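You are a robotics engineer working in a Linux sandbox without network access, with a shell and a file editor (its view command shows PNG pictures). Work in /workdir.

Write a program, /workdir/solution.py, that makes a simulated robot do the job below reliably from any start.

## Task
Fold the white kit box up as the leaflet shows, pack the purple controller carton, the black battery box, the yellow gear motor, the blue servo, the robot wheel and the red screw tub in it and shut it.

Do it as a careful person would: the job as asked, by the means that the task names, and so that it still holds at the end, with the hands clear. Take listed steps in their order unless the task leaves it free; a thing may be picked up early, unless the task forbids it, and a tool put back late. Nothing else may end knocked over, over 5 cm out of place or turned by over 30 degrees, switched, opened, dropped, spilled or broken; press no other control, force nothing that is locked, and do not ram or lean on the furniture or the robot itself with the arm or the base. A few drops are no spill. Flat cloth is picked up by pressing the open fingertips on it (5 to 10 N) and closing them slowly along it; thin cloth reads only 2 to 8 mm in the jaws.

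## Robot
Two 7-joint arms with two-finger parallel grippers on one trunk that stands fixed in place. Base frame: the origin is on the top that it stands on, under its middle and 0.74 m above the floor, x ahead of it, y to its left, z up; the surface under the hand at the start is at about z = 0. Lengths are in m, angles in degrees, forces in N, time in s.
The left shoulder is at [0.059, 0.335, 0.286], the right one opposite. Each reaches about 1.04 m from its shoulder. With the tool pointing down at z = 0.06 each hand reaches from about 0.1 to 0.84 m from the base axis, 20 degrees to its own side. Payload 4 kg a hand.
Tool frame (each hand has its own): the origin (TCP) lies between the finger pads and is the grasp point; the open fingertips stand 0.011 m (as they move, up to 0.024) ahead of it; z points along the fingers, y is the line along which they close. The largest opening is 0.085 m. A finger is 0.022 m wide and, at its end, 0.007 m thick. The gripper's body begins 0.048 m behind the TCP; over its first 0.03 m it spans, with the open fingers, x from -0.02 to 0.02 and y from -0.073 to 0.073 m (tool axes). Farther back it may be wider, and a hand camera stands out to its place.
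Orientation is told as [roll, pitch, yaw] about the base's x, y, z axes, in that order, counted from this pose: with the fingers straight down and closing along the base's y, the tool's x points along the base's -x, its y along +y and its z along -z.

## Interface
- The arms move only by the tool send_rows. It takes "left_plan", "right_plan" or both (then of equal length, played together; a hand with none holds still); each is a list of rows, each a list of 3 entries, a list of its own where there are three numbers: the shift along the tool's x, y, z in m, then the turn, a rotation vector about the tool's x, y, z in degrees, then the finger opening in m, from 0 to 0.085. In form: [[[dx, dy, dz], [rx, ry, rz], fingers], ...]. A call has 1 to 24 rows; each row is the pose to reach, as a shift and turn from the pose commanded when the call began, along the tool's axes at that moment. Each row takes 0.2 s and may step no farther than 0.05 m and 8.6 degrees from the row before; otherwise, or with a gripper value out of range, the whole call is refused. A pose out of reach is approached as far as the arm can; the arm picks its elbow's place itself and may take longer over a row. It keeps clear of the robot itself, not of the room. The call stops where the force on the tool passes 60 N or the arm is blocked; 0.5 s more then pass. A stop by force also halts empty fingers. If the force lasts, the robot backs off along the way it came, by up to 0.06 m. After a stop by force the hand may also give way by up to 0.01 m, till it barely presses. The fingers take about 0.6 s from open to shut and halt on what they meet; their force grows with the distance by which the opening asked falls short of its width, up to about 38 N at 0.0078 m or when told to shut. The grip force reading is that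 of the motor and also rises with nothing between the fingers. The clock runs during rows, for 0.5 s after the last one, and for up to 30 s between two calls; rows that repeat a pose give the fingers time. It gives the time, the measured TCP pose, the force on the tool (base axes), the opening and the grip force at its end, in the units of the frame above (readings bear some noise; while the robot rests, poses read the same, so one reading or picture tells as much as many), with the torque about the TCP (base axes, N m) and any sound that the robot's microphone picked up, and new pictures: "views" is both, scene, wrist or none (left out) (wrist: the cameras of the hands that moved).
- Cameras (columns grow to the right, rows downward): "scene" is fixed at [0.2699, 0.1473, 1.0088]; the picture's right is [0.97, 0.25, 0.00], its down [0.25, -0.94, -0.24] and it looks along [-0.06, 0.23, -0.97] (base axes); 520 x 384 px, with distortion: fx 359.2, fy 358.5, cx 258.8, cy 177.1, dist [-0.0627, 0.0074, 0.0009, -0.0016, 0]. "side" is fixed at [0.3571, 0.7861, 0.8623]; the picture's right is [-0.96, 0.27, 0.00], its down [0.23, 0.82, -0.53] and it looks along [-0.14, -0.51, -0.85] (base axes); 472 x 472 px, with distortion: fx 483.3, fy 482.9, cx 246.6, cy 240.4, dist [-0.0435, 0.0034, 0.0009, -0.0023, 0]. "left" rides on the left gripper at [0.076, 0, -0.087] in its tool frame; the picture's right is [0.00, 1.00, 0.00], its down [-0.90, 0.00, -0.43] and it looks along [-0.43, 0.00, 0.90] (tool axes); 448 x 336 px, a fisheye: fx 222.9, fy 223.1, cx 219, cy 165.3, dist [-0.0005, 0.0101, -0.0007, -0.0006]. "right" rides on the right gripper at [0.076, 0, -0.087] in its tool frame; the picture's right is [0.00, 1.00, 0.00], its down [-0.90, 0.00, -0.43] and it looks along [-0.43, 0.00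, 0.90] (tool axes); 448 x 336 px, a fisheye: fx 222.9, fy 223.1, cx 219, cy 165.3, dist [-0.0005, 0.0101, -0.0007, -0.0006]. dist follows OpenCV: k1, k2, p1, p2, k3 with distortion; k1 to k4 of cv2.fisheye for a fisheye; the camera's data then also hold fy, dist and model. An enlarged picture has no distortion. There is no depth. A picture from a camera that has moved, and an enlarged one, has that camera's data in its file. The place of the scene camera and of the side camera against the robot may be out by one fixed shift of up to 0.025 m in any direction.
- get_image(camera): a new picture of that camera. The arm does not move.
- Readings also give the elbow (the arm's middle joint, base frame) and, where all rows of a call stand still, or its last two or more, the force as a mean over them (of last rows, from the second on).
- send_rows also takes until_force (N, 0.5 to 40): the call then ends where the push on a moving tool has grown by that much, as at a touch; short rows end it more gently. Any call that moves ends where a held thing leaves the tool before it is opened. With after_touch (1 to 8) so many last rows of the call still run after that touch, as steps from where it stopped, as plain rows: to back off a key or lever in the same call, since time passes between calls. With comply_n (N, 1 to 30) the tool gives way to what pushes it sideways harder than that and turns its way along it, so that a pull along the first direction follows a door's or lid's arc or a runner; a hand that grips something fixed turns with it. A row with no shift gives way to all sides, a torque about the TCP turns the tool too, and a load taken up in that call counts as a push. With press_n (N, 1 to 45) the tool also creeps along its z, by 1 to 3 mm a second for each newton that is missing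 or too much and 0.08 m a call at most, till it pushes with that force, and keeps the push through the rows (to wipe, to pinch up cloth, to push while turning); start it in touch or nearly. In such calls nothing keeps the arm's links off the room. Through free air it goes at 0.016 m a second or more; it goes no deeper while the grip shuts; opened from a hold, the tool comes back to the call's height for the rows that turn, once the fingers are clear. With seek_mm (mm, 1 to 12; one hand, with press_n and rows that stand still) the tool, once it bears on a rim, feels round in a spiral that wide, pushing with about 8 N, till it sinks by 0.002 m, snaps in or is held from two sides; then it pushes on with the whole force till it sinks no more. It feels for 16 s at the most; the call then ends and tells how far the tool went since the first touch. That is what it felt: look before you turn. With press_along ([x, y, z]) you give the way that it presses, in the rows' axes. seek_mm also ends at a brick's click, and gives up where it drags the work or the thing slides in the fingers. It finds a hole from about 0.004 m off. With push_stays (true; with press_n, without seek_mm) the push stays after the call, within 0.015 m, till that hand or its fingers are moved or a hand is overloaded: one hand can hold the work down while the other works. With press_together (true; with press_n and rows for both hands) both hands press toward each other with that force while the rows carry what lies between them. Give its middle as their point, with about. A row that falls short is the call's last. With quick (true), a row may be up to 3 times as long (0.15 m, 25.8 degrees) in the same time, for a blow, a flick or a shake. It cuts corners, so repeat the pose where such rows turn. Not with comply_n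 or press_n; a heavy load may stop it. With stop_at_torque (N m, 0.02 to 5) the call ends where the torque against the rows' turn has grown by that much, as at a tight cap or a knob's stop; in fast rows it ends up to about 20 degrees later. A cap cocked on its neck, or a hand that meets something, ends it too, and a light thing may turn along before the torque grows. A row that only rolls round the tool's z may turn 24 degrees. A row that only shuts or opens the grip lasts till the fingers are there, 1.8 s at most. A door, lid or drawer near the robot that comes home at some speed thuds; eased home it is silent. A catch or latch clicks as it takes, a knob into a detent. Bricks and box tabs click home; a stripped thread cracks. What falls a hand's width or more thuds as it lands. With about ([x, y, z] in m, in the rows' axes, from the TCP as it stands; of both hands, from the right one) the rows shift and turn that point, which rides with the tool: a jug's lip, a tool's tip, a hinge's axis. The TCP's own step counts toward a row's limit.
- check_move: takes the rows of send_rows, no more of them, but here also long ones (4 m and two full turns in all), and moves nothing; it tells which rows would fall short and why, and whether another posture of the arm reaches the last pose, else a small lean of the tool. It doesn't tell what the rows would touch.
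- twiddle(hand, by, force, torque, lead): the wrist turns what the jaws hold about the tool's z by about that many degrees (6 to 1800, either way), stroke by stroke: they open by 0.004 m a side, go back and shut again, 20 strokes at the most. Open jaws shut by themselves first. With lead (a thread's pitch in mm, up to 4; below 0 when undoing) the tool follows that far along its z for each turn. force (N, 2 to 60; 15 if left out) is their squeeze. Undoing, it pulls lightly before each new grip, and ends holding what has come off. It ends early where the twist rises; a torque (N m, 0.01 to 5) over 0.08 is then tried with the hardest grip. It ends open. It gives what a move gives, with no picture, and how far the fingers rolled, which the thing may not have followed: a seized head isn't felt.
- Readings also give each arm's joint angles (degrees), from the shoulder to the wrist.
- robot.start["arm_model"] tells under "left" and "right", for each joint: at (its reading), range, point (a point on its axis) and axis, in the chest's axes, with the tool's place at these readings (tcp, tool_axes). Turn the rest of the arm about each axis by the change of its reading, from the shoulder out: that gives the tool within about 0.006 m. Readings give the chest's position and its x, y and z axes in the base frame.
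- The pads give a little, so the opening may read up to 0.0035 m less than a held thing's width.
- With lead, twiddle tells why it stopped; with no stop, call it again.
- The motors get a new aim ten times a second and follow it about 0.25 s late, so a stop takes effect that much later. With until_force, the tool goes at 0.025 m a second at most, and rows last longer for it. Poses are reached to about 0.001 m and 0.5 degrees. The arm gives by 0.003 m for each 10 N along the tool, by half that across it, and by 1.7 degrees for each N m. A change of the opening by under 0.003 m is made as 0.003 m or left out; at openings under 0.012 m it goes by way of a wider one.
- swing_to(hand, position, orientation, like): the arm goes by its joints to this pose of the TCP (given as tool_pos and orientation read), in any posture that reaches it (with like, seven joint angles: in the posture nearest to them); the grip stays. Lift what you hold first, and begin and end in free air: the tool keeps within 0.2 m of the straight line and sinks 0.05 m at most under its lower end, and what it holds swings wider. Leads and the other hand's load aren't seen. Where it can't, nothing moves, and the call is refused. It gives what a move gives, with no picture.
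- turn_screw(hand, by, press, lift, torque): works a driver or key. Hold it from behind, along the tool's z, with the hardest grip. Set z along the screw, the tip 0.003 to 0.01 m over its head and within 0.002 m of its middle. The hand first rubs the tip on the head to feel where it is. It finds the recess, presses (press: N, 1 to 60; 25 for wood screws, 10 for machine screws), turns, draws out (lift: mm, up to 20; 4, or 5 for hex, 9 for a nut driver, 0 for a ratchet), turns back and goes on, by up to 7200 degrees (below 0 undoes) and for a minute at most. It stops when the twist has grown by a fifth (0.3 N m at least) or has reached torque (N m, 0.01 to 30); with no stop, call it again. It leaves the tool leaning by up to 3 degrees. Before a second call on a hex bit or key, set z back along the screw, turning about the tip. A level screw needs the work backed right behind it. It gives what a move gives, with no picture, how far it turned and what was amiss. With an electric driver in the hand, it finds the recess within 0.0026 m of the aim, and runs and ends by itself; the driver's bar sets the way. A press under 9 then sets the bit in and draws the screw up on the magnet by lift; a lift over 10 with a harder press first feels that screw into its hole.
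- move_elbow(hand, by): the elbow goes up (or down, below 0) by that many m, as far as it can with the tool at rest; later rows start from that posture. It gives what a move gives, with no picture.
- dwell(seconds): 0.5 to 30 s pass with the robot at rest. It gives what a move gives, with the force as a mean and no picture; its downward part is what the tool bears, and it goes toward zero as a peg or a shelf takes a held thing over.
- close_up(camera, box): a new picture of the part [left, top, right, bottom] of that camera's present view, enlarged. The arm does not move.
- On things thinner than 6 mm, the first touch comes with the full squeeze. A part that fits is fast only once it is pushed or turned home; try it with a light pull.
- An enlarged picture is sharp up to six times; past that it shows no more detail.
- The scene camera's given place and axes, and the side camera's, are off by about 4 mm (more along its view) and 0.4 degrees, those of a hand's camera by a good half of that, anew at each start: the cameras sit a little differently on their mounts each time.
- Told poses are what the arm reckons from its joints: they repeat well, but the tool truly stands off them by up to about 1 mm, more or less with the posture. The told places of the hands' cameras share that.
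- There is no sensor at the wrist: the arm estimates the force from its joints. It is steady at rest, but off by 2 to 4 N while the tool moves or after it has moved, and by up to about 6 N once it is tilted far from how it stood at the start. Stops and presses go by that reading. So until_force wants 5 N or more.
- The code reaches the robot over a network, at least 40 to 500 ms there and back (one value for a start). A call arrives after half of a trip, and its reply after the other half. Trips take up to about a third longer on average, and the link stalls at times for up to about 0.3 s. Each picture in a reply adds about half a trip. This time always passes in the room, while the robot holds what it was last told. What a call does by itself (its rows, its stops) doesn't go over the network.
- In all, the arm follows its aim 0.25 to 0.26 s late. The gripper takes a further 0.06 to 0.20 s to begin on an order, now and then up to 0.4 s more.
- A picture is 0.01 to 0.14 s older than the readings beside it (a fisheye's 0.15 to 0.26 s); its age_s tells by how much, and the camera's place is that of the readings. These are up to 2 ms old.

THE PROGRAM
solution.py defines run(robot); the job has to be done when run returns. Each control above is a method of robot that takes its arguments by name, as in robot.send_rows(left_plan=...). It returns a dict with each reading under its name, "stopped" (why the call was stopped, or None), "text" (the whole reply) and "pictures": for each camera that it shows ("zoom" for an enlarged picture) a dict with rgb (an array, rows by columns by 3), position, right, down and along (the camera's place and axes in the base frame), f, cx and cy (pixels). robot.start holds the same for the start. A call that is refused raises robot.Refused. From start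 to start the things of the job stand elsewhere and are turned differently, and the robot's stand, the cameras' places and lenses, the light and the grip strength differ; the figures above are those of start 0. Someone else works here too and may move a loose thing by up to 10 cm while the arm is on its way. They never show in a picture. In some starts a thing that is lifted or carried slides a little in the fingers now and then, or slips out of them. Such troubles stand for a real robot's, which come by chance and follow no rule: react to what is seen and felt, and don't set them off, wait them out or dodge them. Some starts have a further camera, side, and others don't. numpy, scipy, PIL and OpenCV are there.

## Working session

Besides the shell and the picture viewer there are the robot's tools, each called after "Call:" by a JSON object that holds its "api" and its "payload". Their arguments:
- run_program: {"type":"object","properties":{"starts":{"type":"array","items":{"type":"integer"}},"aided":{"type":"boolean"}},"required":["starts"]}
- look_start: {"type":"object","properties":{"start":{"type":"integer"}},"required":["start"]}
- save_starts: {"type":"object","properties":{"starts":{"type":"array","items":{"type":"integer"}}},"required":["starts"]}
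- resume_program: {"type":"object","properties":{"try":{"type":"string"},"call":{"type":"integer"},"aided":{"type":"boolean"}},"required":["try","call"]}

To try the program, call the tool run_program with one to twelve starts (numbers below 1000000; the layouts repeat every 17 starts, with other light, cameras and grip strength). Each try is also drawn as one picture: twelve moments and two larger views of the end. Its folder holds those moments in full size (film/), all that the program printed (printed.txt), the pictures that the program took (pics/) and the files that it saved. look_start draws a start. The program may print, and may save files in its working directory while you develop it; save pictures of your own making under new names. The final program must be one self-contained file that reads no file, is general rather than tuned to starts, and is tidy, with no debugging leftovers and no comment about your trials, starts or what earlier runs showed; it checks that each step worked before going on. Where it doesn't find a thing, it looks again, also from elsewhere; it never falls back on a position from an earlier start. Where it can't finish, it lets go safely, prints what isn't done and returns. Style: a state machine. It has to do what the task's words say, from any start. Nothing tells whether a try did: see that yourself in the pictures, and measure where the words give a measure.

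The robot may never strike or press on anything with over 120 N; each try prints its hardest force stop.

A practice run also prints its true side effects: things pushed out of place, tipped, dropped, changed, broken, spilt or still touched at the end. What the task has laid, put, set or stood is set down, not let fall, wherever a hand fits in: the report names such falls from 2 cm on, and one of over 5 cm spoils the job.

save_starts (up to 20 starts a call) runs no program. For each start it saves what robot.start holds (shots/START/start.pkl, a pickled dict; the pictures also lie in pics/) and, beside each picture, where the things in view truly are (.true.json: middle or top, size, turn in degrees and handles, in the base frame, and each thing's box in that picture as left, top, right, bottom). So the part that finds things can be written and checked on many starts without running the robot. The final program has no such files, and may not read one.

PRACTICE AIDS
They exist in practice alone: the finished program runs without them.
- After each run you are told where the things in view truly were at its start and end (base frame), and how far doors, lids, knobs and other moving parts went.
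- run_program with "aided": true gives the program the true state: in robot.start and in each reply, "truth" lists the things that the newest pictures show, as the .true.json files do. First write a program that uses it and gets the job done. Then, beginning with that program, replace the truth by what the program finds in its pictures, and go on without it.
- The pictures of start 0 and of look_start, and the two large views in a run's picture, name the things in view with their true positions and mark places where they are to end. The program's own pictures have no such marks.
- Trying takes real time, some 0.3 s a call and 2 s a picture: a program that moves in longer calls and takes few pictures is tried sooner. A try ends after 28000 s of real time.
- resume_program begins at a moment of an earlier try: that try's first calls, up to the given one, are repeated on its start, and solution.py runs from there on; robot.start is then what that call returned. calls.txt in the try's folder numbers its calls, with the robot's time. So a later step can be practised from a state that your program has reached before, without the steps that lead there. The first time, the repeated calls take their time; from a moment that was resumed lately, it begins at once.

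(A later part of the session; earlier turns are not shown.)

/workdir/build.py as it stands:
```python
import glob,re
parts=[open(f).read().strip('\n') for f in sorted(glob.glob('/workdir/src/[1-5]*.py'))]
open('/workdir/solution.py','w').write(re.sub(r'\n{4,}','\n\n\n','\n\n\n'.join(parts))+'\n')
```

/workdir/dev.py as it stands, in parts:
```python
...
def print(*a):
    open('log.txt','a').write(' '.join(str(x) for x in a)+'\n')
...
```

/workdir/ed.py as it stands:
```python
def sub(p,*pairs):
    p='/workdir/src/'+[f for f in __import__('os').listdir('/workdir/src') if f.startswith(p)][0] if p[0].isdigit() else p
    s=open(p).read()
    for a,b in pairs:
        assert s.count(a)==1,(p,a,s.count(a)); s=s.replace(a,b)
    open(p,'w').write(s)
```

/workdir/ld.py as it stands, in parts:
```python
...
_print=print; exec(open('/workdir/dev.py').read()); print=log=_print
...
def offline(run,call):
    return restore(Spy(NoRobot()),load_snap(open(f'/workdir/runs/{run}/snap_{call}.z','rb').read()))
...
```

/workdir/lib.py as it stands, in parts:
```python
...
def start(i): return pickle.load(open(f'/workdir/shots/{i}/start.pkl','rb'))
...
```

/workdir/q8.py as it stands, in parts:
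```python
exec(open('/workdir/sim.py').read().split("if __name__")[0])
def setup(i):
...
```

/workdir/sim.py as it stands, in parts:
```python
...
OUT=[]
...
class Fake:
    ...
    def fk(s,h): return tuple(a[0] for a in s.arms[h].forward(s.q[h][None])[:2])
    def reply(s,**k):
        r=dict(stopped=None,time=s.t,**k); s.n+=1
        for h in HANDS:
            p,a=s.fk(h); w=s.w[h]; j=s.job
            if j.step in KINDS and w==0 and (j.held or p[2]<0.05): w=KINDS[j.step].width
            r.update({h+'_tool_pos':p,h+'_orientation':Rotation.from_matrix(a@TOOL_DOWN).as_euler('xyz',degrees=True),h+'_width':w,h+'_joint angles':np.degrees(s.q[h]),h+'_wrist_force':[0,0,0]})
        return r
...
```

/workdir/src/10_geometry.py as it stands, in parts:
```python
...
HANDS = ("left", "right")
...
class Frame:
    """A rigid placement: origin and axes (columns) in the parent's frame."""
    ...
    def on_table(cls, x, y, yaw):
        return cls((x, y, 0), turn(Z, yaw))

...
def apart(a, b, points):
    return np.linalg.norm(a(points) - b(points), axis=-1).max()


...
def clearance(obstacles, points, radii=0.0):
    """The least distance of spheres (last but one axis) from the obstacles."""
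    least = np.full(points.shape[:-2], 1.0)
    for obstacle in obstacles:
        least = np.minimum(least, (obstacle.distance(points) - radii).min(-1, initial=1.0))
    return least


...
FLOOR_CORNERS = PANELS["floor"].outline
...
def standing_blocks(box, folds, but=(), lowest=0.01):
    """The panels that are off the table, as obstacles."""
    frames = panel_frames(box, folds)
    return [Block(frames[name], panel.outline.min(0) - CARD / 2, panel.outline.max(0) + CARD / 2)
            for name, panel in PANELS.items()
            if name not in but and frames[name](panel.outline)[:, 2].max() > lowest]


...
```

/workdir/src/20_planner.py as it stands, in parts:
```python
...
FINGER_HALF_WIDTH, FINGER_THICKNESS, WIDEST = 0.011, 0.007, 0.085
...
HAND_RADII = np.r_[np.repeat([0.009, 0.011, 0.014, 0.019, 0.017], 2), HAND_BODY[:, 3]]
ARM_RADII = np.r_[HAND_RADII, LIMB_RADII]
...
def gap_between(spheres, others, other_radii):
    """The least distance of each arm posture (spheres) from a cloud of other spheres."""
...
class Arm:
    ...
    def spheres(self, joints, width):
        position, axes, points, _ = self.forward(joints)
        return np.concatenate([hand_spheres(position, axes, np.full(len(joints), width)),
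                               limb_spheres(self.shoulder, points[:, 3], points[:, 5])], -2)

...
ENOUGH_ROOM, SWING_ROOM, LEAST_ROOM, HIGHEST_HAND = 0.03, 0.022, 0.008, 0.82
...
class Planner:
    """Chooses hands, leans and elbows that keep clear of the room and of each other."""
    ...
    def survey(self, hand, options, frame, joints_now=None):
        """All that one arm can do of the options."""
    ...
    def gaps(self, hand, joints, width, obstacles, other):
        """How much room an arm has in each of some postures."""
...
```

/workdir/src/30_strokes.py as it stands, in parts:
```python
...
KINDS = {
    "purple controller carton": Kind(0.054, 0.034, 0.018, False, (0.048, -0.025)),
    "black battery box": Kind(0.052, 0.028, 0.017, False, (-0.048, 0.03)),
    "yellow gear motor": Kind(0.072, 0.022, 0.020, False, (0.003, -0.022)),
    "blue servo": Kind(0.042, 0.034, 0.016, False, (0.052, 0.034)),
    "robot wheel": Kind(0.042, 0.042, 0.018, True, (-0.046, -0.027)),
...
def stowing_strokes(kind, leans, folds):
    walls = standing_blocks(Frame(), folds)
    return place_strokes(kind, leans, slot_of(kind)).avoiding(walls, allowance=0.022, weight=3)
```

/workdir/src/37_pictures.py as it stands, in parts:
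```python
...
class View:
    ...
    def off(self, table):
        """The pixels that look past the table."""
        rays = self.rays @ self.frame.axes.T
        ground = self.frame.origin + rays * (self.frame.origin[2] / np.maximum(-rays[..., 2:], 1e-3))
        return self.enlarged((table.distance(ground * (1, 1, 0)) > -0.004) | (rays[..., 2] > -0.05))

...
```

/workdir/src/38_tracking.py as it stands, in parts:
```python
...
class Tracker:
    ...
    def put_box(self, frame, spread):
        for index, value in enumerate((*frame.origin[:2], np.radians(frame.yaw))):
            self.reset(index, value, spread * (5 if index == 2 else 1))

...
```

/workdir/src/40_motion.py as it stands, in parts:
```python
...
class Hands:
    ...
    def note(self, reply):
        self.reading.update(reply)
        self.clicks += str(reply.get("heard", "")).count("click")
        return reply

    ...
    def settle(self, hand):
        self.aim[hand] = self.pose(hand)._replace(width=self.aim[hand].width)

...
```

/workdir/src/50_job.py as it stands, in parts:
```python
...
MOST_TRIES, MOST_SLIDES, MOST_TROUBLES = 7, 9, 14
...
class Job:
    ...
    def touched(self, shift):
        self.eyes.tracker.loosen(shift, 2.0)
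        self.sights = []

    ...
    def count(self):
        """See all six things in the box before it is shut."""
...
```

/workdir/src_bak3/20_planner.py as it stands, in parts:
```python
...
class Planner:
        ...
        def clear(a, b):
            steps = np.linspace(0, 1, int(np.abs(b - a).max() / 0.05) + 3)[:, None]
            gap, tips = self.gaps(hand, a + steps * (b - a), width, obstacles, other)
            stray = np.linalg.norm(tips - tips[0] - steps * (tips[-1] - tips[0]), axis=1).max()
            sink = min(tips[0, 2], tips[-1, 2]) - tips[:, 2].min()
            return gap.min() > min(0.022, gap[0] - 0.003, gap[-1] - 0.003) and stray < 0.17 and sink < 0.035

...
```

```bash
cd /workdir && cat > r214b.py <<'E'
exec(open('/workdir/ld.py').read())
j=offline('079_start1013',382)
P=j.planner; P.shunned={h:[] for h in HANDS}
name='black battery box'; kind=KINDS[name]; print(list(P.things))
for dx in (0,-0.009):
  box=Frame.on_table(0.249+dx,0.262,11); folds=dict(j.folds); ob=standing_blocks(box,folds)
  c=P.survey('right',stowing_strokes(kind._replace(width=0.027),(0,),folds),box,j.hands.joints())[0]; print('room',c.room)
  now=j.hands.joints()['left']; keep=np.r_[j.hands.spheres('right'),c.spheres]
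  for shapes in (((-35, 120), (-15, 100), (5, 85), (20, 70)),((40,60),(35,75),(50,50),(-50,100),(-35,70))):
    joints = np.radians([(j1, j2, 0, j4, 0, min(180 - j2 - j4, 100), 0) for j1 in range(-160, 161, 16) for j2, j4 in shapes]) + now * np.eye(7)[6]
    gap=P.gaps('left',joints,WIDEST,ob,keep); sp=P.arms['left'].spheres(joints,WIDEST)
    for i in np.argsort(-gap)[:7]: print(np.degrees(joints[i]).round(),round(gap[i]*1000),'arm',round(1000*gap_between(sp[i:i+1],keep,ARM_RADII)[0]),'room',[round(1000*clearance([o],sp[i:i+1],ARM_RADII)[0]) for o in P.room], 'top',round(1000*(HIGHEST_HAND-sp[i,:len(HAND_RADII),2].max())))
    print()
E
python3 r214b.py; cat src/35_placing.py
```

```text
['leaflet', "leaflet's foot", 'tray', 'heaps', 'back of the room', 'end of the room']
room 0.017872576084096453
[-112.   20.    0.   70.    0.   90.  -92.] 33 arm 41 room [210, 326, 458, 400, 116, 287] top 139
[-96.  20.   0.  70.   0.  90. -92.] 26 arm 34 room [219, 329, 459, 406, 233, 252] top 139
[-32. -15.   0. 100.   0.  95. -92.] 25 arm 33 room [195, 323, 427, 375, 224, 581] top 100
[-48. -15.   0. 100.   0.  95. -92.] 19 arm 27 room [198, 324, 423, 376, 242, 545] top 100
[-80.  20.   0.  70.   0.  90. -92.] 17 arm 25 room [228, 332, 459, 412, 314, 257] top 139
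[-128.   20.    0.   70.    0.   90.  -92.] 15 arm 46 room [193, 323, 454, 391, 15, 358] top 139
[-144.    5.    0.   85.    0.   90.  -92.] 14 arm 22 room [134, 331, 441, 394, 21, 510] top 115

[-112.   40.    0.   60.    0.   80.  -92.] 58 arm 66 room [197, 306, 468, 394, 70, 174] top 266
[-96.  50.   0.  50.   0.  80. -92.] 54 arm 62 room [209, 301, 474, 406, 215, 79] top 318
[-112.   35.    0.   75.    0.   70.  -92.] 53 arm 61 room [200, 312, 467, 395, 86, 214] top 297
[-112.   50.    0.   50.    0.   80.  -92.] 51 arm 76 room [189, 293, 470, 391, 51, 125] top 318
[-96.  40.   0.  60.   0.  80. -92.] 47 arm 55 room [213, 313, 471, 406, 221, 131] top 266
[-32. -50.   0. 100.   0. 100. -92.] 43 arm 60 room [120, 279, 389, 314, 43, 675] top 62
[-96.  35.   0.  75.   0.  70. -92.] 43 arm 51 room [215, 318, 469, 407, 225, 174] top 297

room 0.010549222696835434
[-112.   20.    0.   70.    0.   90.  -92.] 25 arm 33 room [210, 326, 458, 400, 116, 287] top 139
[-96.  20.   0.  70.   0.  90. -92.] 18 arm 26 room [219, 329, 459, 406, 233, 252] top 139
[-32. -15.   0. 100.   0.  95. -92.] 16 arm 24 room [195, 323, 427, 375, 224, 581] top 100
[-128.   20.    0.   70.    0.   90.  -92.] 15 arm 38 room [193, 323, 454, 391, 15, 358] top 139
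[-48. -15.   0. 100.   0.  95. -92.] 11 arm 19 room [198, 324, 423, 376, 242, 545] top 100
[-80.  20.   0.  70.   0.  90. -92.] 10 arm 18 room [228, 332, 459, 412, 314, 257] top 139
[-16. -15.   0. 100.   0.  95. -92.] 9 arm 17 room [194, 322, 432, 378, 213, 623] top 100

[-112.   40.    0.   60.    0.   80.  -92.] 51 arm 59 room [197, 306, 468, 394, 70, 174] top 266
[-112.   50.    0.   50.    0.   80.  -92.] 51 arm 69 room [189, 293, 470, 391, 51, 125] top 318
[-96.  50.   0.  50.   0.  80. -92.] 48 arm 56 room [209, 301, 474, 406, 215, 79] top 318
[-112.   35.    0.   75.    0.   70.  -92.] 46 arm 54 room [200, 312, 467, 395, 86, 214] top 297
[-32. -50.   0. 100.   0. 100. -92.] 43 arm 53 room [120, 279, 389, 314, 43, 675] top 62
[-96.  40.   0.  60.   0.  80. -92.] 40 arm 48 room [213, 313, 471, 406, 221, 131] top 266
[-96.  35.   0.  75.   0.  70. -92.] 36 arm 44 room [215, 318, 469, 407, 225, 174] top 297



# ---------------------------------------------------------------- where the box should lie

GOOD_MERIT, CARD_MARGIN, MOST_NUDGE = 0.008, 0.007, 0.028
PIXEL, CELL, YAW_STEP = 0.0025, 5, 5.0
SWING_ARM, LONG_CARRY = 0.2, 0.48
LONGEST_DRAG, DRAG_SLIP = 0.1, 1.5


def slide_frames(start, goal, step=0.02):
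    """The box's frames on a straight way from start to goal."""
    swing = wrap(goal.yaw - start.yaw)
    count = int(max(np.linalg.norm(goal.origin - start.origin), 0.3 * np.radians(abs(swing))) / step) + 2
    return [Frame.on_table(*(start.origin + share * (goal.origin - start.origin))[:2], start.yaw + share * swing)
            for share in np.linspace(0, 1, count)]


def frames_along(corners, step):
    return corners[:1] + [frame for a, b in zip(corners, corners[1:]) for frame in slide_frames(a, b, step)[1:]]


class Lattice:
    """Places and turns of the box all over the table, and the shortest free slide to each of them."""

    def __init__(self, box, room, table, rim, may_turn, nudge):
        self.base, self.border = Frame(box.origin, table.frame.axes), int(0.36 / PIXEL)
        self.yaws = box.yaw - self.base.yaw + (np.arange(-200, 201, YAW_STEP) if may_turn else np.zeros(1))
        ends = np.array([[-1], [1]]) * (table.half[:2] - 0.06) - table.frame.local(box.origin)[:2]
        first, last = (np.array([np.minimum(ends[0], 0), np.maximum(ends[1], 0)]) / (CELL * PIXEL)).astype(int)
        self.span, home = CELL * (last - first) + 1, (len(self.yaws) // 2, *-first)
        ticks = [np.arange(CELL * a - self.border, CELL * b + self.border + 1) * PIXEL for a, b in zip(first, last)]
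        ground = self.base(np.stack(np.meshgrid(*ticks, [0.006], indexing="ij"), -1))
        self.low, self.footing = clearance(room, ground - Z * 0.1) + nudge, -table.distance(ground[:, :, 0])
        self.high = np.minimum(self.low, clearance(STAND, ground))
        self.room = self.room_for(np.r_[rim, RIMS["floor"] + 0.01 * Z], FLOOR_CORNERS)
        passable = self.room >= CARD_MARGIN
        near_home = tuple(slice(max(i - 2, 0), i + 3) for i in home)
        passable[near_home] |= self.room[near_home] >= self.room[home]
        regions = ndimage.label(passable, np.ones((3, 3, 3)))[0]
        self.nodes = np.argwhere(regions == regions[home])
        self.marks = (self.nodes - home) * (SWING_ARM * np.radians(YAW_STEP), CELL * PIXEL, CELL * PIXEL)
        pairs = spatial.cKDTree(self.nodes).query_pairs(1.8, output_type="ndarray").T
        tight = 1 + 150 * np.maximum(0.02 - self.at_nodes(self.room), 0)
        lengths = np.linalg.norm(self.marks[pairs[0]] - self.marks[pairs[1]], axis=1) * tight[pairs].mean(0)
        graph = sparse.coo_matrix((lengths, pairs), (len(self.nodes),) * 2)
        start = np.abs(self.marks).sum(1).argmin()
        self.way, self.before = sparse.csgraph.dijkstra(graph, False, start, True)

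    def at_nodes(self, volume):
        return volume[tuple(self.nodes.T)]

    def least_under(self, field, points):
        least = np.ones((len(self.yaws), *(self.span // CELL + 1)))
        points = points[np.unique((points[:, :2] / 0.008).round(), axis=0, return_index=True)[1]]
        for layer, yaw in zip(least, self.yaws):
            for i, j, _ in (points @ turn(Z, yaw).T / PIXEL).round().astype(int) + self.border:
                np.minimum(layer, field[i:i + self.span[0]:CELL, j:j + self.span[1]:CELL], out=layer)
        return least

    def room_for(self, points, backed):
        """The room round card points, flat ones passing under the robot's feet, and the table left round others."""
        raised = points[:, 2] > 0.006
        fields = ((self.low, points[~raised]), (self.high, points[raised]), (self.footing, backed))
        return np.minimum.reduce([self.least_under(field, part) for field, part in fields])

    def frame(self, node):
        return self.base.moved(*self.marks[node, 1:], self.yaws[self.nodes[node, 0]])

    def around(self, frame, radius):
        swing = SWING_ARM * np.radians(wrap(self.yaws[self.nodes[:, 0]] + self.base.yaw - frame.yaw))
        offsets = np.c_[swing, self.marks[:, 1:] - self.base.local(frame.origin)[:2]]
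        return np.flatnonzero(np.linalg.norm(offsets, axis=1) < radius)

    def path(self, node):
        """The corners of the slide to a node."""
        chain = [node]
        while self.before[chain[-1]] >= 0:
            chain.append(self.before[chain[-1]])
        chain, corners = chain[::-1], [0]
        room = self.at_nodes(self.room)[chain]
        while corners[-1] < len(chain) - 1:
            a = corners[-1]
            for b in range(len(chain) - 1, a, -1):
                line = np.linspace(self.nodes[chain[a]], self.nodes[chain[b]], 2 * (b - a) + 1)
                passed = ndimage.map_coordinates(self.room, line.T, order=1, mode="nearest").min()
                as_roomy = passed > min(room[a:b + 1].min(), 0.02) - 0.002
                if b == a + 1 or (as_roomy and abs(line[-1, 0] - line[0, 0]) < 20):
                    corners.append(b)
                    break
        return [self.frame(chain[i]) for i in corners]


class Placer:
    """Judges where on the table the box gives the arms room for what comes next."""

    def __init__(self, planner):
        self.planner, self.ahead, folds = planner, {}, {}
        self.table = self.tray = self.goal = None
        self.pickups = dict.fromkeys(KINDS, list(itertools.product(HANDS, GRIP_LEANS)))
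        self.failures, self.nudge = collections.defaultdict(list), 0.0
        for name in itertools.chain(*STAGES):
            self.ahead[name] = Step(name, folds)
            folds.update(outcomes(name)[-1])

    def ease(self):
        """With no other way left, the card may nudge the loose things beside it by a little."""
        self.nudge = min(self.nudge + 0.007, MOST_NUDGE)

    def plan(self, step, box, joints_now=None, rough=False):
        """The hands' parts in a step where the box lies: (merit, worker, holder), or None."""
        sweep = box(step.sweep)
        room = min(clearance(self.planner.room, sweep - Z * self.nudge) + self.nudge,
                   clearance(STAND, sweep[sweep[:, 2] > 0.006]))
        failures = sum(apart(box, other, FLOOR_CORNERS) < 0.02 for other in self.failures[step.name])
        if room < 0.005 or failures > 1 or self.table.distance(box(step.backing)).max() > 0:
            return None
        work, hold = step.rough if rough else (step.work, step.hold)
        if hold:
            plan = self.planner.together(work, hold.over(self.table, box), box, joints_now, 2 if rough else 8)
        else:
            plans = ((merit(choice.room, choice.price), choice, None)
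                     for hand in HANDS for choice in self.planner.survey(hand, work, box, joints_now)
                     if (hand, choice.stroke.note["lean"]) in self.pickups[step.name])
            plan = max(plans, key=lambda plan: plan[0], default=None)
        return plan and (min(plan[0], room + 0.002), *plan[1:])

    def prospect(self, box, stages, rough):
        """About how many of the coming steps can be made where the box lies, the roomy ones counting more."""
        total = 0.0
        for stage in stages:
            plans = [self.plan(self.ahead[name], box, rough=rough) for name in stage]
            merits = np.array([plan[0] for plan in plans if plan and plan[0] > 0])
            total += np.minimum(0.2 + 70 * merits, 0.8 + 12 * merits).sum() * (0.3 if stage[0] in KINDS else 1)
            rough = True
            if len(merits) < len(stage):
                break
        return total

    def goals(self, lattice, stages, toil):
        """Nodes of the lattice at which the job can go on, the best first; the search widens till one is good."""
        fits = [lattice.room_for(self.ahead[name].sweep, self.ahead[name].backing) for name in stages[0]]
        fits = np.clip([lattice.at_nodes(np.minimum(fit, lattice.room)) - 0.004 for fit in fits], 0, 0.012).sum(0)
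        rated = {}

        def rate(nodes, count, reach=1.0):
            nodes = np.array([node for node in nodes if fits[node] > 0 and node not in rated], int)
            chance = fits[nodes] * np.exp(-toil[nodes] / reach)
            for node in nodes[np.argsort(self.planner.random.exponential(size=len(nodes)) / chance)[:count]]:
                rated[node] = self.prospect(lattice.frame(node), stages, True)
            return sorted((node for node in rated if rated[node] > 0), key=lambda node: toil[node] - rated[node])

        if self.goal:
            rate(lattice.around(self.goal, 0.02), 8)
        for count, reach in ((70, 0.3), (140, 0.6), (400, 3.0), (1200, 9.0)):
            best = rate(range(len(fits)), count, reach)
            for rank in (2, 1, 0, 0)[max(3 - len(best), 0):] if best else ():
                best = rate(lattice.around(lattice.frame(best[rank]), 0.035), 8)
            if best and rated[best[0]] > 0.8 - count / 1000:
                break
        return best

    def first_leg(self, frames, grips, joints_now):
        """The part of a slide that one grip can take, if other grips can take the rest: (frames, choice), or None."""
        for count in dict.fromkeys(max(2, round(share * len(frames))) for share in (1, 0.8, 0.6, 0.4, 0.2)):
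            part = frames[:count]
            choice = self.planner.alone(grips.carried(part[:-1:2] + part[-1:]), Frame(), joints_now)
            if choice:
                goes_on = count == len(frames) or self.first_leg(frames[count - 1:], grips, None)
                return (part, choice) if goes_on else None
        return None

    def first_drag(self, frames, joints_now):
        """The part of a straight slide that one pressing fingertip can take: (frames, choice), or None."""
        for share in (1, 0.7, 0.4):
            part = frames[:max(2, round(share * min(len(frames), LONGEST_DRAG / 0.01 + 1)))]
            overshot = Frame(part[0].origin + DRAG_SLIP * (part[-1].origin - part[0].origin), part[0].axes)
            choice = self.planner.alone(holds(FLOOR_SPOTS, []).carried([part[0], overshot]), Frame(), joints_now)
            if choice:
                return part, choice
        return None

    def move(self, box, folds, stages, joints_now=None):
        """The best slide for the coming steps, as far as one hold can take it: (frames, choice), or None."""
        grips, failed = wall_grips(folds), []
        rim = rim_points(Frame(), {name: angle for name, angle in folds.items() if abs(angle) > 8})
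        lattice = Lattice(box, self.planner.room, self.table, rim, grips is not None, self.nudge)
        carry = np.linalg.norm(lattice.marks[:, 1:] - lattice.base.local(self.tray.origin)[:2], axis=1)
        toil = (2 if grips else 5) * lattice.way + 15 * np.maximum(carry - LONG_CARRY, 0)
        for node in self.goals(lattice, stages, toil):
            if len(failed) < 12 and lattice.way[node] > 0 and not any(node in near for near in failed):
                corners, self.goal = lattice.path(node), lattice.frame(node)
                leg = (self.first_leg(frames_along(corners, 0.02), grips, joints_now) if grips
                       else self.first_drag(frames_along(corners[:2], 0.01), joints_now))
                if leg:
                    return leg
                failed.append(lattice.around(self.goal, 0.03))
        return None
```

```bash
cd /workdir && cat > fix83.py <<'E'
from ed import sub
sub('20',
("""        costs = np.abs(joints - now).max(1) - 6 * np.minimum(gap, 0.08) + 99 * (gap < 0.035)
""","""        roomy = gap >= (REST_ROOM if gap.max() >= REST_ROOM else max(gap.max() - 0.01, LEAST_ROOM))
        costs = np.abs(joints - now).max(1) - 6 * np.minimum(gap, 0.08) + 99 * ~roomy
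"""),
("return [joints[i] for i in picks if gap[i] >= 0.035]","return [joints[i] for i in picks if roomy[i]]"),
("ENOUGH_ROOM, SWING_ROOM, LEAST_ROOM, HIGHEST_HAND = 0.03, 0.022, 0.008, 0.82","REST_ROOM, ENOUGH_ROOM, SWING_ROOM, LEAST_ROOM, HIGHEST_HAND = 0.035, 0.03, 0.022, 0.008, 0.82"),
('''"""Raised postures that are out of the way: the handiest, then those that are farther off."""''',
 '''"""Raised postures that are out of the way: the handiest, then those that are farther off.

        Beside the arm's own base none may have much room; then the roomiest will do."""'''))
sub('35',
("""        failures = sum(apart(box, other, FLOOR_CORNERS) < 0.02 for other in self.failures[step.name])
        if room < 0.005 or failures > 1 or self""","""        if room < 0.005 or self.barred(step.name, box) or self"""),
("""    def plan(self, step, box, joints_now=None, rough=False):""",'''    def barred(self, name, box):
        """Whether a step has failed more than once where the box lies."""
        return sum(apart(box, other, FLOOR_CORNERS) < 0.02 for other in self.failures[name]) > 1

    def plan(self, step, box, joints_now=None, rough=False):'''))
sub('50',
("self.slides, self.troubles, self.sights, self.stowed = 0, 0, [], set()","self.slides, self.troubles, self.sights, self.stowed = 0, [], [], set()"),
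("""                self.troubles += 1
                state = self.recover if self.troubles <= MOST_TROUBLES else None""","""                self.troubles.append(self.step)
                state = self.recover if len(self.troubles) <= MOST_TROUBLES else None"""),
("if not place or self.tries[name] > MOST_TRIES:","if not place or self.tries[name] > MOST_TRIES or self.placer.barred(name, planned):"),
('''        """Let go of the card, lift the hands clear and see how things stand."""
        if self.troubles == MOST_TROUBLES:''','''        """Let go of the card, lift the hands clear and see how things stand; after much trouble, work elsewhere."""
        if len(self.troubles) == MOST_TROUBLES:'''),
("""            return self.check
        self.touched(0.004)
""","""            return self.check
        if self.troubles.count(self.step) > 2:
            self.placer.failures[self.step].append(self.box)
        self.touched(0.004)
"""))
E
PYTHONPATH=. python3 fix83.py && diff -r src src_bak_081 | grep -c '^[<>]'; grep -n troubles src/*.py dev.py sim.py | cut -c1-160
cat > r214c.py <<'E'
import sys; mode=sys.argv[1]; __name__='x'
exec(open('/workdir/sim.py').read())
j=offline('079_start1013',382); j.troubles=[]
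r=Fake(lib.start(27)); r.job=j; j.robot=j.hands.robot=r; r.q=j.hands.joints(); r.aim={h:r.fk(h) for h in HANDS}; j.hands.note(r.reply())
for h in HANDS: j.hands.settle(h)
e=j.eyes; e.__class__=FakeEyes; e.robot=r; e.rng=np.random.default_rng(0); name='black battery box'
e.true={name:Frame.on_table(0.117,-0.082,88)}; e.items=dict(e.true); j.held=None
e.tracker.put_box(Frame.on_table(0.249,0.262,11),0.0003); j.todo=[name,'lid']; j.stowed=set(KINDS)-{name}; j.tries.clear(); j.planner.shunned={h:[] for h in HANDS}
GRIP_LEANS=(0,)
if mode=='old':
    old=Planner.rests
    Planner.rests=lambda s,h,now,ob,keep:[q for q in old(s,h,now,ob,keep) if s.gaps(h,q[None],WIDEST,ob,keep)[0]>=0.035]
state=j.choose; n=0
while state and n<60:
    n+=1; OUT.append(state.__name__)
    try: state=state()
    except Trouble as t: OUT.append('!%s!'%t); j.troubles.append(j.step); state=j.recover if len(j.troubles)<=14 else None
    if j.todo==['lid'] and state==j.choose: break
_print(mode,j.todo,j.box.origin.round(3),round(j.box.yaw),' '.join(OUT),r.worst)
E
(timeout 200 python3 r214c.py new 2>&1 | tail -5) & (timeout 200 python3 r214c.py old 2>&1 | tail -5); wait
```

```text
32
src/50_job.py:26:        self.slides, self.troubles, self.sights, self.stowed = 0, [], [], set()
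src/50_job.py:35:                self.troubles.append(self.step)
src/50_job.py:36:                state = self.recover if len(self.troubles) <= MOST_TROUBLES else None
src/50_job.py:486:        if len(self.troubles) == MOST_TROUBLES:
src/50_job.py:493:        if self.troubles.count(self.step) > 2:
new ['lid'] [0.249 0.262 0.   ] 11 choose fetch stow count {}
old ['lid'] [0.249 0.248 0.   ] 6 choose fetch stow !no free way for the arms! recover choose stow !no free way for the arms! recover choose stow !no free way for the arms! recover choose stow !no free way for the arms! recover choose stow put_back choose seek choose slide choose fetch stow count {}
```

```bash
cd /workdir && python3 build.py; awk 'length>120' solution.py | wc -l; python3 -c "import ast;ast.parse(open('solution.py').read())"; python3 -m pyflakes solution.py 2>&1 | head -5; diff solution.py runs/082_start214/solution.py | grep '^<'; rm -rf src_bak_083; cp -r src src_bak_083
```

```text
0
python3.13: No module named pyflakes
< REST_ROOM, ENOUGH_ROOM, SWING_ROOM, LEAST_ROOM, HIGHEST_HAND = 0.035, 0.03, 0.022, 0.008, 0.82
<         """Raised postures that are out of the way: the handiest, then those that are farther off.
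< 
<         Beside the arm's own base none may have much room; then the roomiest will do."""
<         roomy = gap >= (REST_ROOM if gap.max() >= REST_ROOM else max(gap.max() - 0.01, LEAST_ROOM))
<         costs = np.abs(joints - now).max(1) - 6 * np.minimum(gap, 0.08) + 99 * ~roomy
<         return [joints[i] for i in picks if roomy[i]]
<     def barred(self, name, box):
<         """Whether a step has failed more than once where the box lies."""
<         return sum(apart(box, other, FLOOR_CORNERS) < 0.02 for other in self.failures[name]) > 1
< 
<         if room < 0.005 or self.barred(step.name, box) or self.table.distance(box(step.backing)).max() > 0:
<         self.slides, self.troubles, self.sights, self.stowed = 0, [], [], set()
<                 self.troubles.append(self.step)
<                 state = self.recover if len(self.troubles) <= MOST_TROUBLES else None
<         if not place or self.tries[name] > MOST_TRIES or self.placer.barred(name, planned):
<         """Let go of the card, lift the hands clear and see how things stand; after much trouble, work elsewhere."""
<         if len(self.troubles) == MOST_TROUBLES:
<         if self.troubles.count(self.step) > 2:
<             self.placer.failures[self.step].append(self.box)
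```

Call:
{"api": "run_program", "payload": {"starts": [214,220,221,222,223,224,225,226,227,228,229,230]}}

```text
start 214: the program ran to its end; ended at 1011 s after 420 calls; force stops 0; side effects: none; picture: runs/083_start214/film.png
truly, at the start (base frame, m): white kit box middle [0.141, 0.177, 0.001], turned -12.0 degrees; purple controller carton middle [0.115, -0.169, 0.013], turned 89.0 degrees; white kit box inside top [0.141, 0.178, 0.002], turned -12.0 degrees; black battery box middle [0.118, -0.081, 0.013], turned 86.0 degrees; yellow gear motor middle [0.191, -0.172, 0.014], turned 90.0 degrees; blue servo middle [0.192, -0.084, 0.012], turned 87.0 degrees; robot wheel middle [0.267, -0.175, 0.013], turned 91.0 degrees; red screw tub middle [0.27, -0.087, 0.014], turned 88.0 degrees; white kit box right front ear middle [0.244, 0.051, 0.001], turned to -0.0 degrees (shut 90.0, open 0.0); white kit box right side middle [0.265, 0.15, 0.001], turned to 0.0 degrees (shut 90.0, open 0.0); goods tray middle [0.193, -0.128, 0.005], turned 88.0 degrees
truly, at the end (base frame, m): white kit box middle [0.244, 0.237, 0.001], turned -3.0 degrees; white kit box wall top middle [0.24, 0.164, 0.054], turned to 88.9 degrees (shut 90.0, open 0.0); white kit box lid flap middle [0.241, 0.17, 0.034], turned to 88.7 degrees (shut 90.0, open 0.0); white kit box front wall middle [0.24, 0.162, 0.028], turned to 89.5 degrees (shut 90.0, open 0.0); white kit box inner wall middle [0.24, 0.167, 0.028], turned to 90.4 degrees (shut 90.0, open 0.0); white kit box right front ear middle [0.312, 0.16, 0.027], turned to 89.6 degrees (shut 90.0, open 0.0); white kit box lid middle [0.245, 0.242, 0.055], turned to 91.1 degrees (shut 90.0, open 0.0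); white kit box right lid wing middle [0.341, 0.233, 0.035], turned to 93.0 degrees (shut 90.0, open 0.0); white kit box right side middle [0.345, 0.231, 0.028], turned to 89.9 degrees (shut 90.0, open 0.0); white kit box back wall middle [0.249, 0.312, 0.028], turned to 88.0 degrees (shut 90.0, open 0.0); white kit box left side middle [0.143, 0.242, 0.028], turned to 89.2 degrees (shut 90.0, open 0.0); goods tray middle [0.193, -0.128, 0.005], turned 88.0 degrees
truly, parts that move: white kit box right front ear turns from 90 (shut) to 0 (open) degrees: -0 at the start, -74.1 to 172 on the way, 89.6 at the end; white kit box right side turns from 90 (shut) to 0 (open) degrees: 0 at the start, 0 to 164.4 on the way, 89.9 at the end; white kit box right back ear turns from 90 (shut) to 0 (open) degrees: 0 at the start, -80.2 to 172 on the way, 93.1 at the end; white kit box front wall turns from 90 (shut) to 0 (open) degrees: -0 at the start, -0 to 90.5 on the way, 89.5 at the end; white kit box back wall turns from 90 (shut) to 0 (open) degrees: -0 at the start, -0.9 to 90.5 on the way, 88 at the end; white kit box wall top turns from 90 (shut) to 0 (open) degrees: -0 at the start, -0 to 90.4 on the way, 88.9 at the end; white kit box right lid wing turns from 90 (shut) to 0 (open) degrees: 0 at the start, 0 to 172 on the way, 93 at the end; white kit box inner wall turns from 90 (shut) to 0 (open) degrees: -0 at the start, -0 to 126 on the way, 90.4 at the end
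The box is folded, packed and shut.

start 220: the program ran to its end; ended at 1051 s after 525 calls; force stops 0; side effects: none; picture: runs/083_start220/film.png
truly, at the start (base frame, m): white kit box middle [0.209, 0.176, 0.001], turned 139.0 degrees; purple controller carton middle [0.471, 0.452, 0.013], turned -145.0 degrees; white kit box inside top [0.208, 0.175, 0.002], turned 139.0 degrees; black battery box middle [0.398, 0.403, 0.013], turned -148.0 degrees; yellow gear motor middle [0.428, 0.515, 0.014], turned -144.0 degrees; blue servo middle [0.356, 0.464, 0.012], turned -147.0 degrees; robot wheel middle [0.386, 0.578, 0.013], turned -143.0 degrees; red screw tub middle [0.313, 0.529, 0.014], turned -146.0 degrees; box leaflet middle [0.384, -0.043, 0.133], turned -135.0 degrees; white kit box left side middle [0.306, 0.093, 0.001], turned to 0.0 degrees (shut 90.0, open 0.0); white kit box left front ear middle [0.372, 0.17, 0.001], turned to -0.0 degrees (shut 90.0, open 0.0); goods tray middle [0.392, 0.49, 0.005], turned -146.0 degrees; white kit box left back ear middle [0.24, 0.017, 0.001], turned to 0.0 degrees (shut 90.0, open 0.0); white kit box front wall middle [0.275, 0.253, 0.001], turned to -0.0 degrees (shut 90.0, open 0.0); white kit box wall top middle [0.294, 0.275, 0.001], turned to -0.0 degrees (shut 90.0, open 0.0); white kit box back wall middle [0.143, 0.099, 0.001], turned to -0.0 degrees (shut 90.0, open 0.0)
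truly, at the end (base frame, m): white kit box wall top middle [0.166, 0.05, 0.054], turned to 89.7 degrees (shut 90.0, open 0.0); white kit box front wall middle [0.164, 0.048, 0.028], turned to 89.5 degrees (shut 90.0, open 0.0); white kit box lid flap middle [0.17, 0.054, 0.031], turned to 87.9 degrees (shut 90.0, open 0.0); white kit box inner wall middle [0.168, 0.052, 0.028], turned to 89.5 degrees (shut 90.0, open 0.0); white kit box lid middle [0.224, 0.102, 0.054], turned to 92.0 degrees (shut 90.0, open 0.0); white kit box left lid wing middle [0.156, 0.171, 0.033], turned to 91.9 degrees (shut 90.0, open 0.0); white kit box right lid wing middle [0.286, 0.027, 0.033], turned to 92.2 degrees (shut 90.0, open 0.0); white kit box back wall middle [0.276, 0.149, 0.028], turned to 88.2 degrees (shut 90.0, open 0.0); white kit box left side middle [0.152, 0.173, 0.028], turned to 90.1 degrees (shut 90.0, open 0.0); white kit box right side middle [0.287, 0.023, 0.028], turned to 89.6 degrees (shut 90.0, open 0.0); box leaflet middle [0.384, -0.043, 0.133], turned -135.0 degrees; yellow polishing cloth middle [0.624, 0.309, 0.018], its own corners [[0.663, 0.242, 0.001], [0.733, 0.291, 0.007], [0.549, 0.353, 0.001], [0.529, 0.226, 0.001]], 29% lying open; goods tray middle [0.392, 0.49, 0.005], turned -146.0 degrees
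truly, parts that move: white kit box left side turns from 90 (shut) to 0 (open) degrees: 0 at the start, 0 to 164.7 on the way, 90.1 at the end; white kit box left front ear turns from 90 (shut) to 0 (open) degrees: -0 at the start, -74.6 to 172 on the way, 89.6 at the end; white kit box left back ear turns from 90 (shut) to 0 (open) degrees: 0 at the start, -81.3 to 172 on the way, 90.9 at the end; white kit box front wall turns from 90 (shut) to 0 (open) degrees: -0 at the start, -0 to 90.5 on the way, 89.5 at the end; white kit box wall top turns from 90 (shut) to 0 (open) degrees: -0 at the start, -0 to 93.1 on the way, 89.7 at the end; white kit box back wall turns from 90 (shut) to 0 (open) degrees: -0 at the start, -0.3 to 90.5 on the way, 88.2 at the end; white kit box inner wall turns from 90 (shut) to 0 (open) degrees: -0 at the start, -0 to 125.8 on the way, 89.5 at the end; white kit box left lid wing turns from 90 (shut) to 0 (open) degrees: 0 at the start, 0 to 172 on the way, 91.9 at the end
The box is folded, packed and shut.

start 221: the program ran to its end; ended at 1175 s after 589 calls; force stops 0; side effects: none; picture: runs/083_start221/film.png
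truly, at the start (base frame, m): white kit box middle [0.23, 0.247, 0.001], turned 134.0 degrees; purple controller carton middle [0.495, 0.463, 0.013], turned -139.0 degrees; white kit box inside top [0.229, 0.246, 0.002], turned 134.0 degrees; black battery box middle [0.428, 0.405, 0.013], turned -142.0 degrees; yellow gear motor middle [0.446, 0.52, 0.014], turned -138.0 degrees; blue servo middle [0.38, 0.462, 0.012], turned -141.0 degrees; robot wheel middle [0.397, 0.578, 0.013], turned -137.0 degrees; red screw tub middle [0.33, 0.521, 0.014], turned -140.0 degrees; box leaflet middle [0.326, -0.022, 0.133], turned -143.0 degrees; goods tray middle [0.413, 0.492, 0.005], turned -140.0 degrees; white kit box left side middle [0.319, 0.155, 0.001], turned to 0.0 degrees (shut 90.0, open 0.0); white kit box left back ear middle [0.246, 0.086, 0.001], turned to 0.0 degrees (shut 90.0, open 0.0); white kit box left front ear middle [0.392, 0.226, 0.001], turned to -0.0 degrees (shut 90.0, open 0.0); white kit box inner wall middle [0.345, 0.357, 0.001], turned to -0.0 degrees (shut 90.0, open 0.0); white kit box wall top middle [0.324, 0.337, 0.001], turned to -0.0 degrees (shut 90.0, open 0.0); white kit box left lid wing middle [0.167, 0.022, 0.001], turned to 0.0 degrees (shut 90.0, open 0.0)
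truly, at the end (base frame, m): white kit box middle [0.053, 0.165, 0.001], turned 91.0 degrees; white kit box wall top middle [0.125, 0.166, 0.054], turned to 92.5 degrees (shut 90.0, open 0.0); white kit box front wall middle [0.127, 0.166, 0.028], turned to 89.5 degrees (shut 90.0, open 0.0); white kit box lid flap middle [0.119, 0.166, 0.03], turned to 87.2 degrees (shut 90.0, open 0.0); white kit box inner wall middle [0.122, 0.166, 0.028], turned to 86.7 degrees (shut 90.0, open 0.0); white kit box lid middle [0.047, 0.165, 0.053], turned to 92.6 degrees (shut 90.0, open 0.0); white kit box back wall middle [-0.023, 0.164, 0.028], turned to 87.9 degrees (shut 90.0, open 0.0); white kit box left lid wing middle [0.052, 0.068, 0.033], turned to 92.1 degrees (shut 90.0, open 0.0); white kit box right lid wing middle [0.049, 0.262, 0.033], turned to 92.0 degrees (shut 90.0, open 0.0); white kit box left side middle [0.054, 0.064, 0.028], turned to 89.8 degrees (shut 90.0, open 0.0); white kit box right side middle [0.051, 0.266, 0.028], turned to 89.5 degrees (shut 90.0, open 0.0); box leaflet middle [0.326, -0.022, 0.133], turned -143.0 degrees; goods tray middle [0.412, 0.492, 0.005], turned -140.0 degrees
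truly, parts that move: white kit box left side turns from 90 (shut) to 0 (open) degrees: 0 at the start, 0 to 164.4 on the way, 89.8 at the end; white kit box left back ear turns from 90 (shut) to 0 (open) degrees: 0 at the start, -79.9 to 172 on the way, 91.4 at the end; white kit box left front ear turns from 90 (shut) to 0 (open) degrees: -0 at the start, -73.9 to 172 on the way, 89.6 at the end; white kit box inner wall turns from 90 (shut) to 0 (open) degrees: -0 at the start, -0 to 105.9 on the way, 86.7 at the end; white kit box wall top turns from 90 (shut) to 0 (open) degrees: -0 at the start, -0.1 to 93.9 on the way, 92.5 at the end; white kit box left lid wing turns from 90 (shut) to 0 (open) degrees: 0 at the start, 0 to 172 on the way, 92.1 at the end; white kit box back wall turns from 90 (shut) to 0 (open) degrees: -0 at the start, -0.2 to 90.6 on the way, 87.9 at the end; white kit box front wall turns from 90 (shut) to 0 (open) degrees: -0 at the start, -0 to 90.5 on the way, 89.5 at the end
The box is folded, packed and shut.

start 222: the program ran to its end; ended at 930 s after 467 calls; force stops 0; side effects: none; picture: runs/083_start222/film.png
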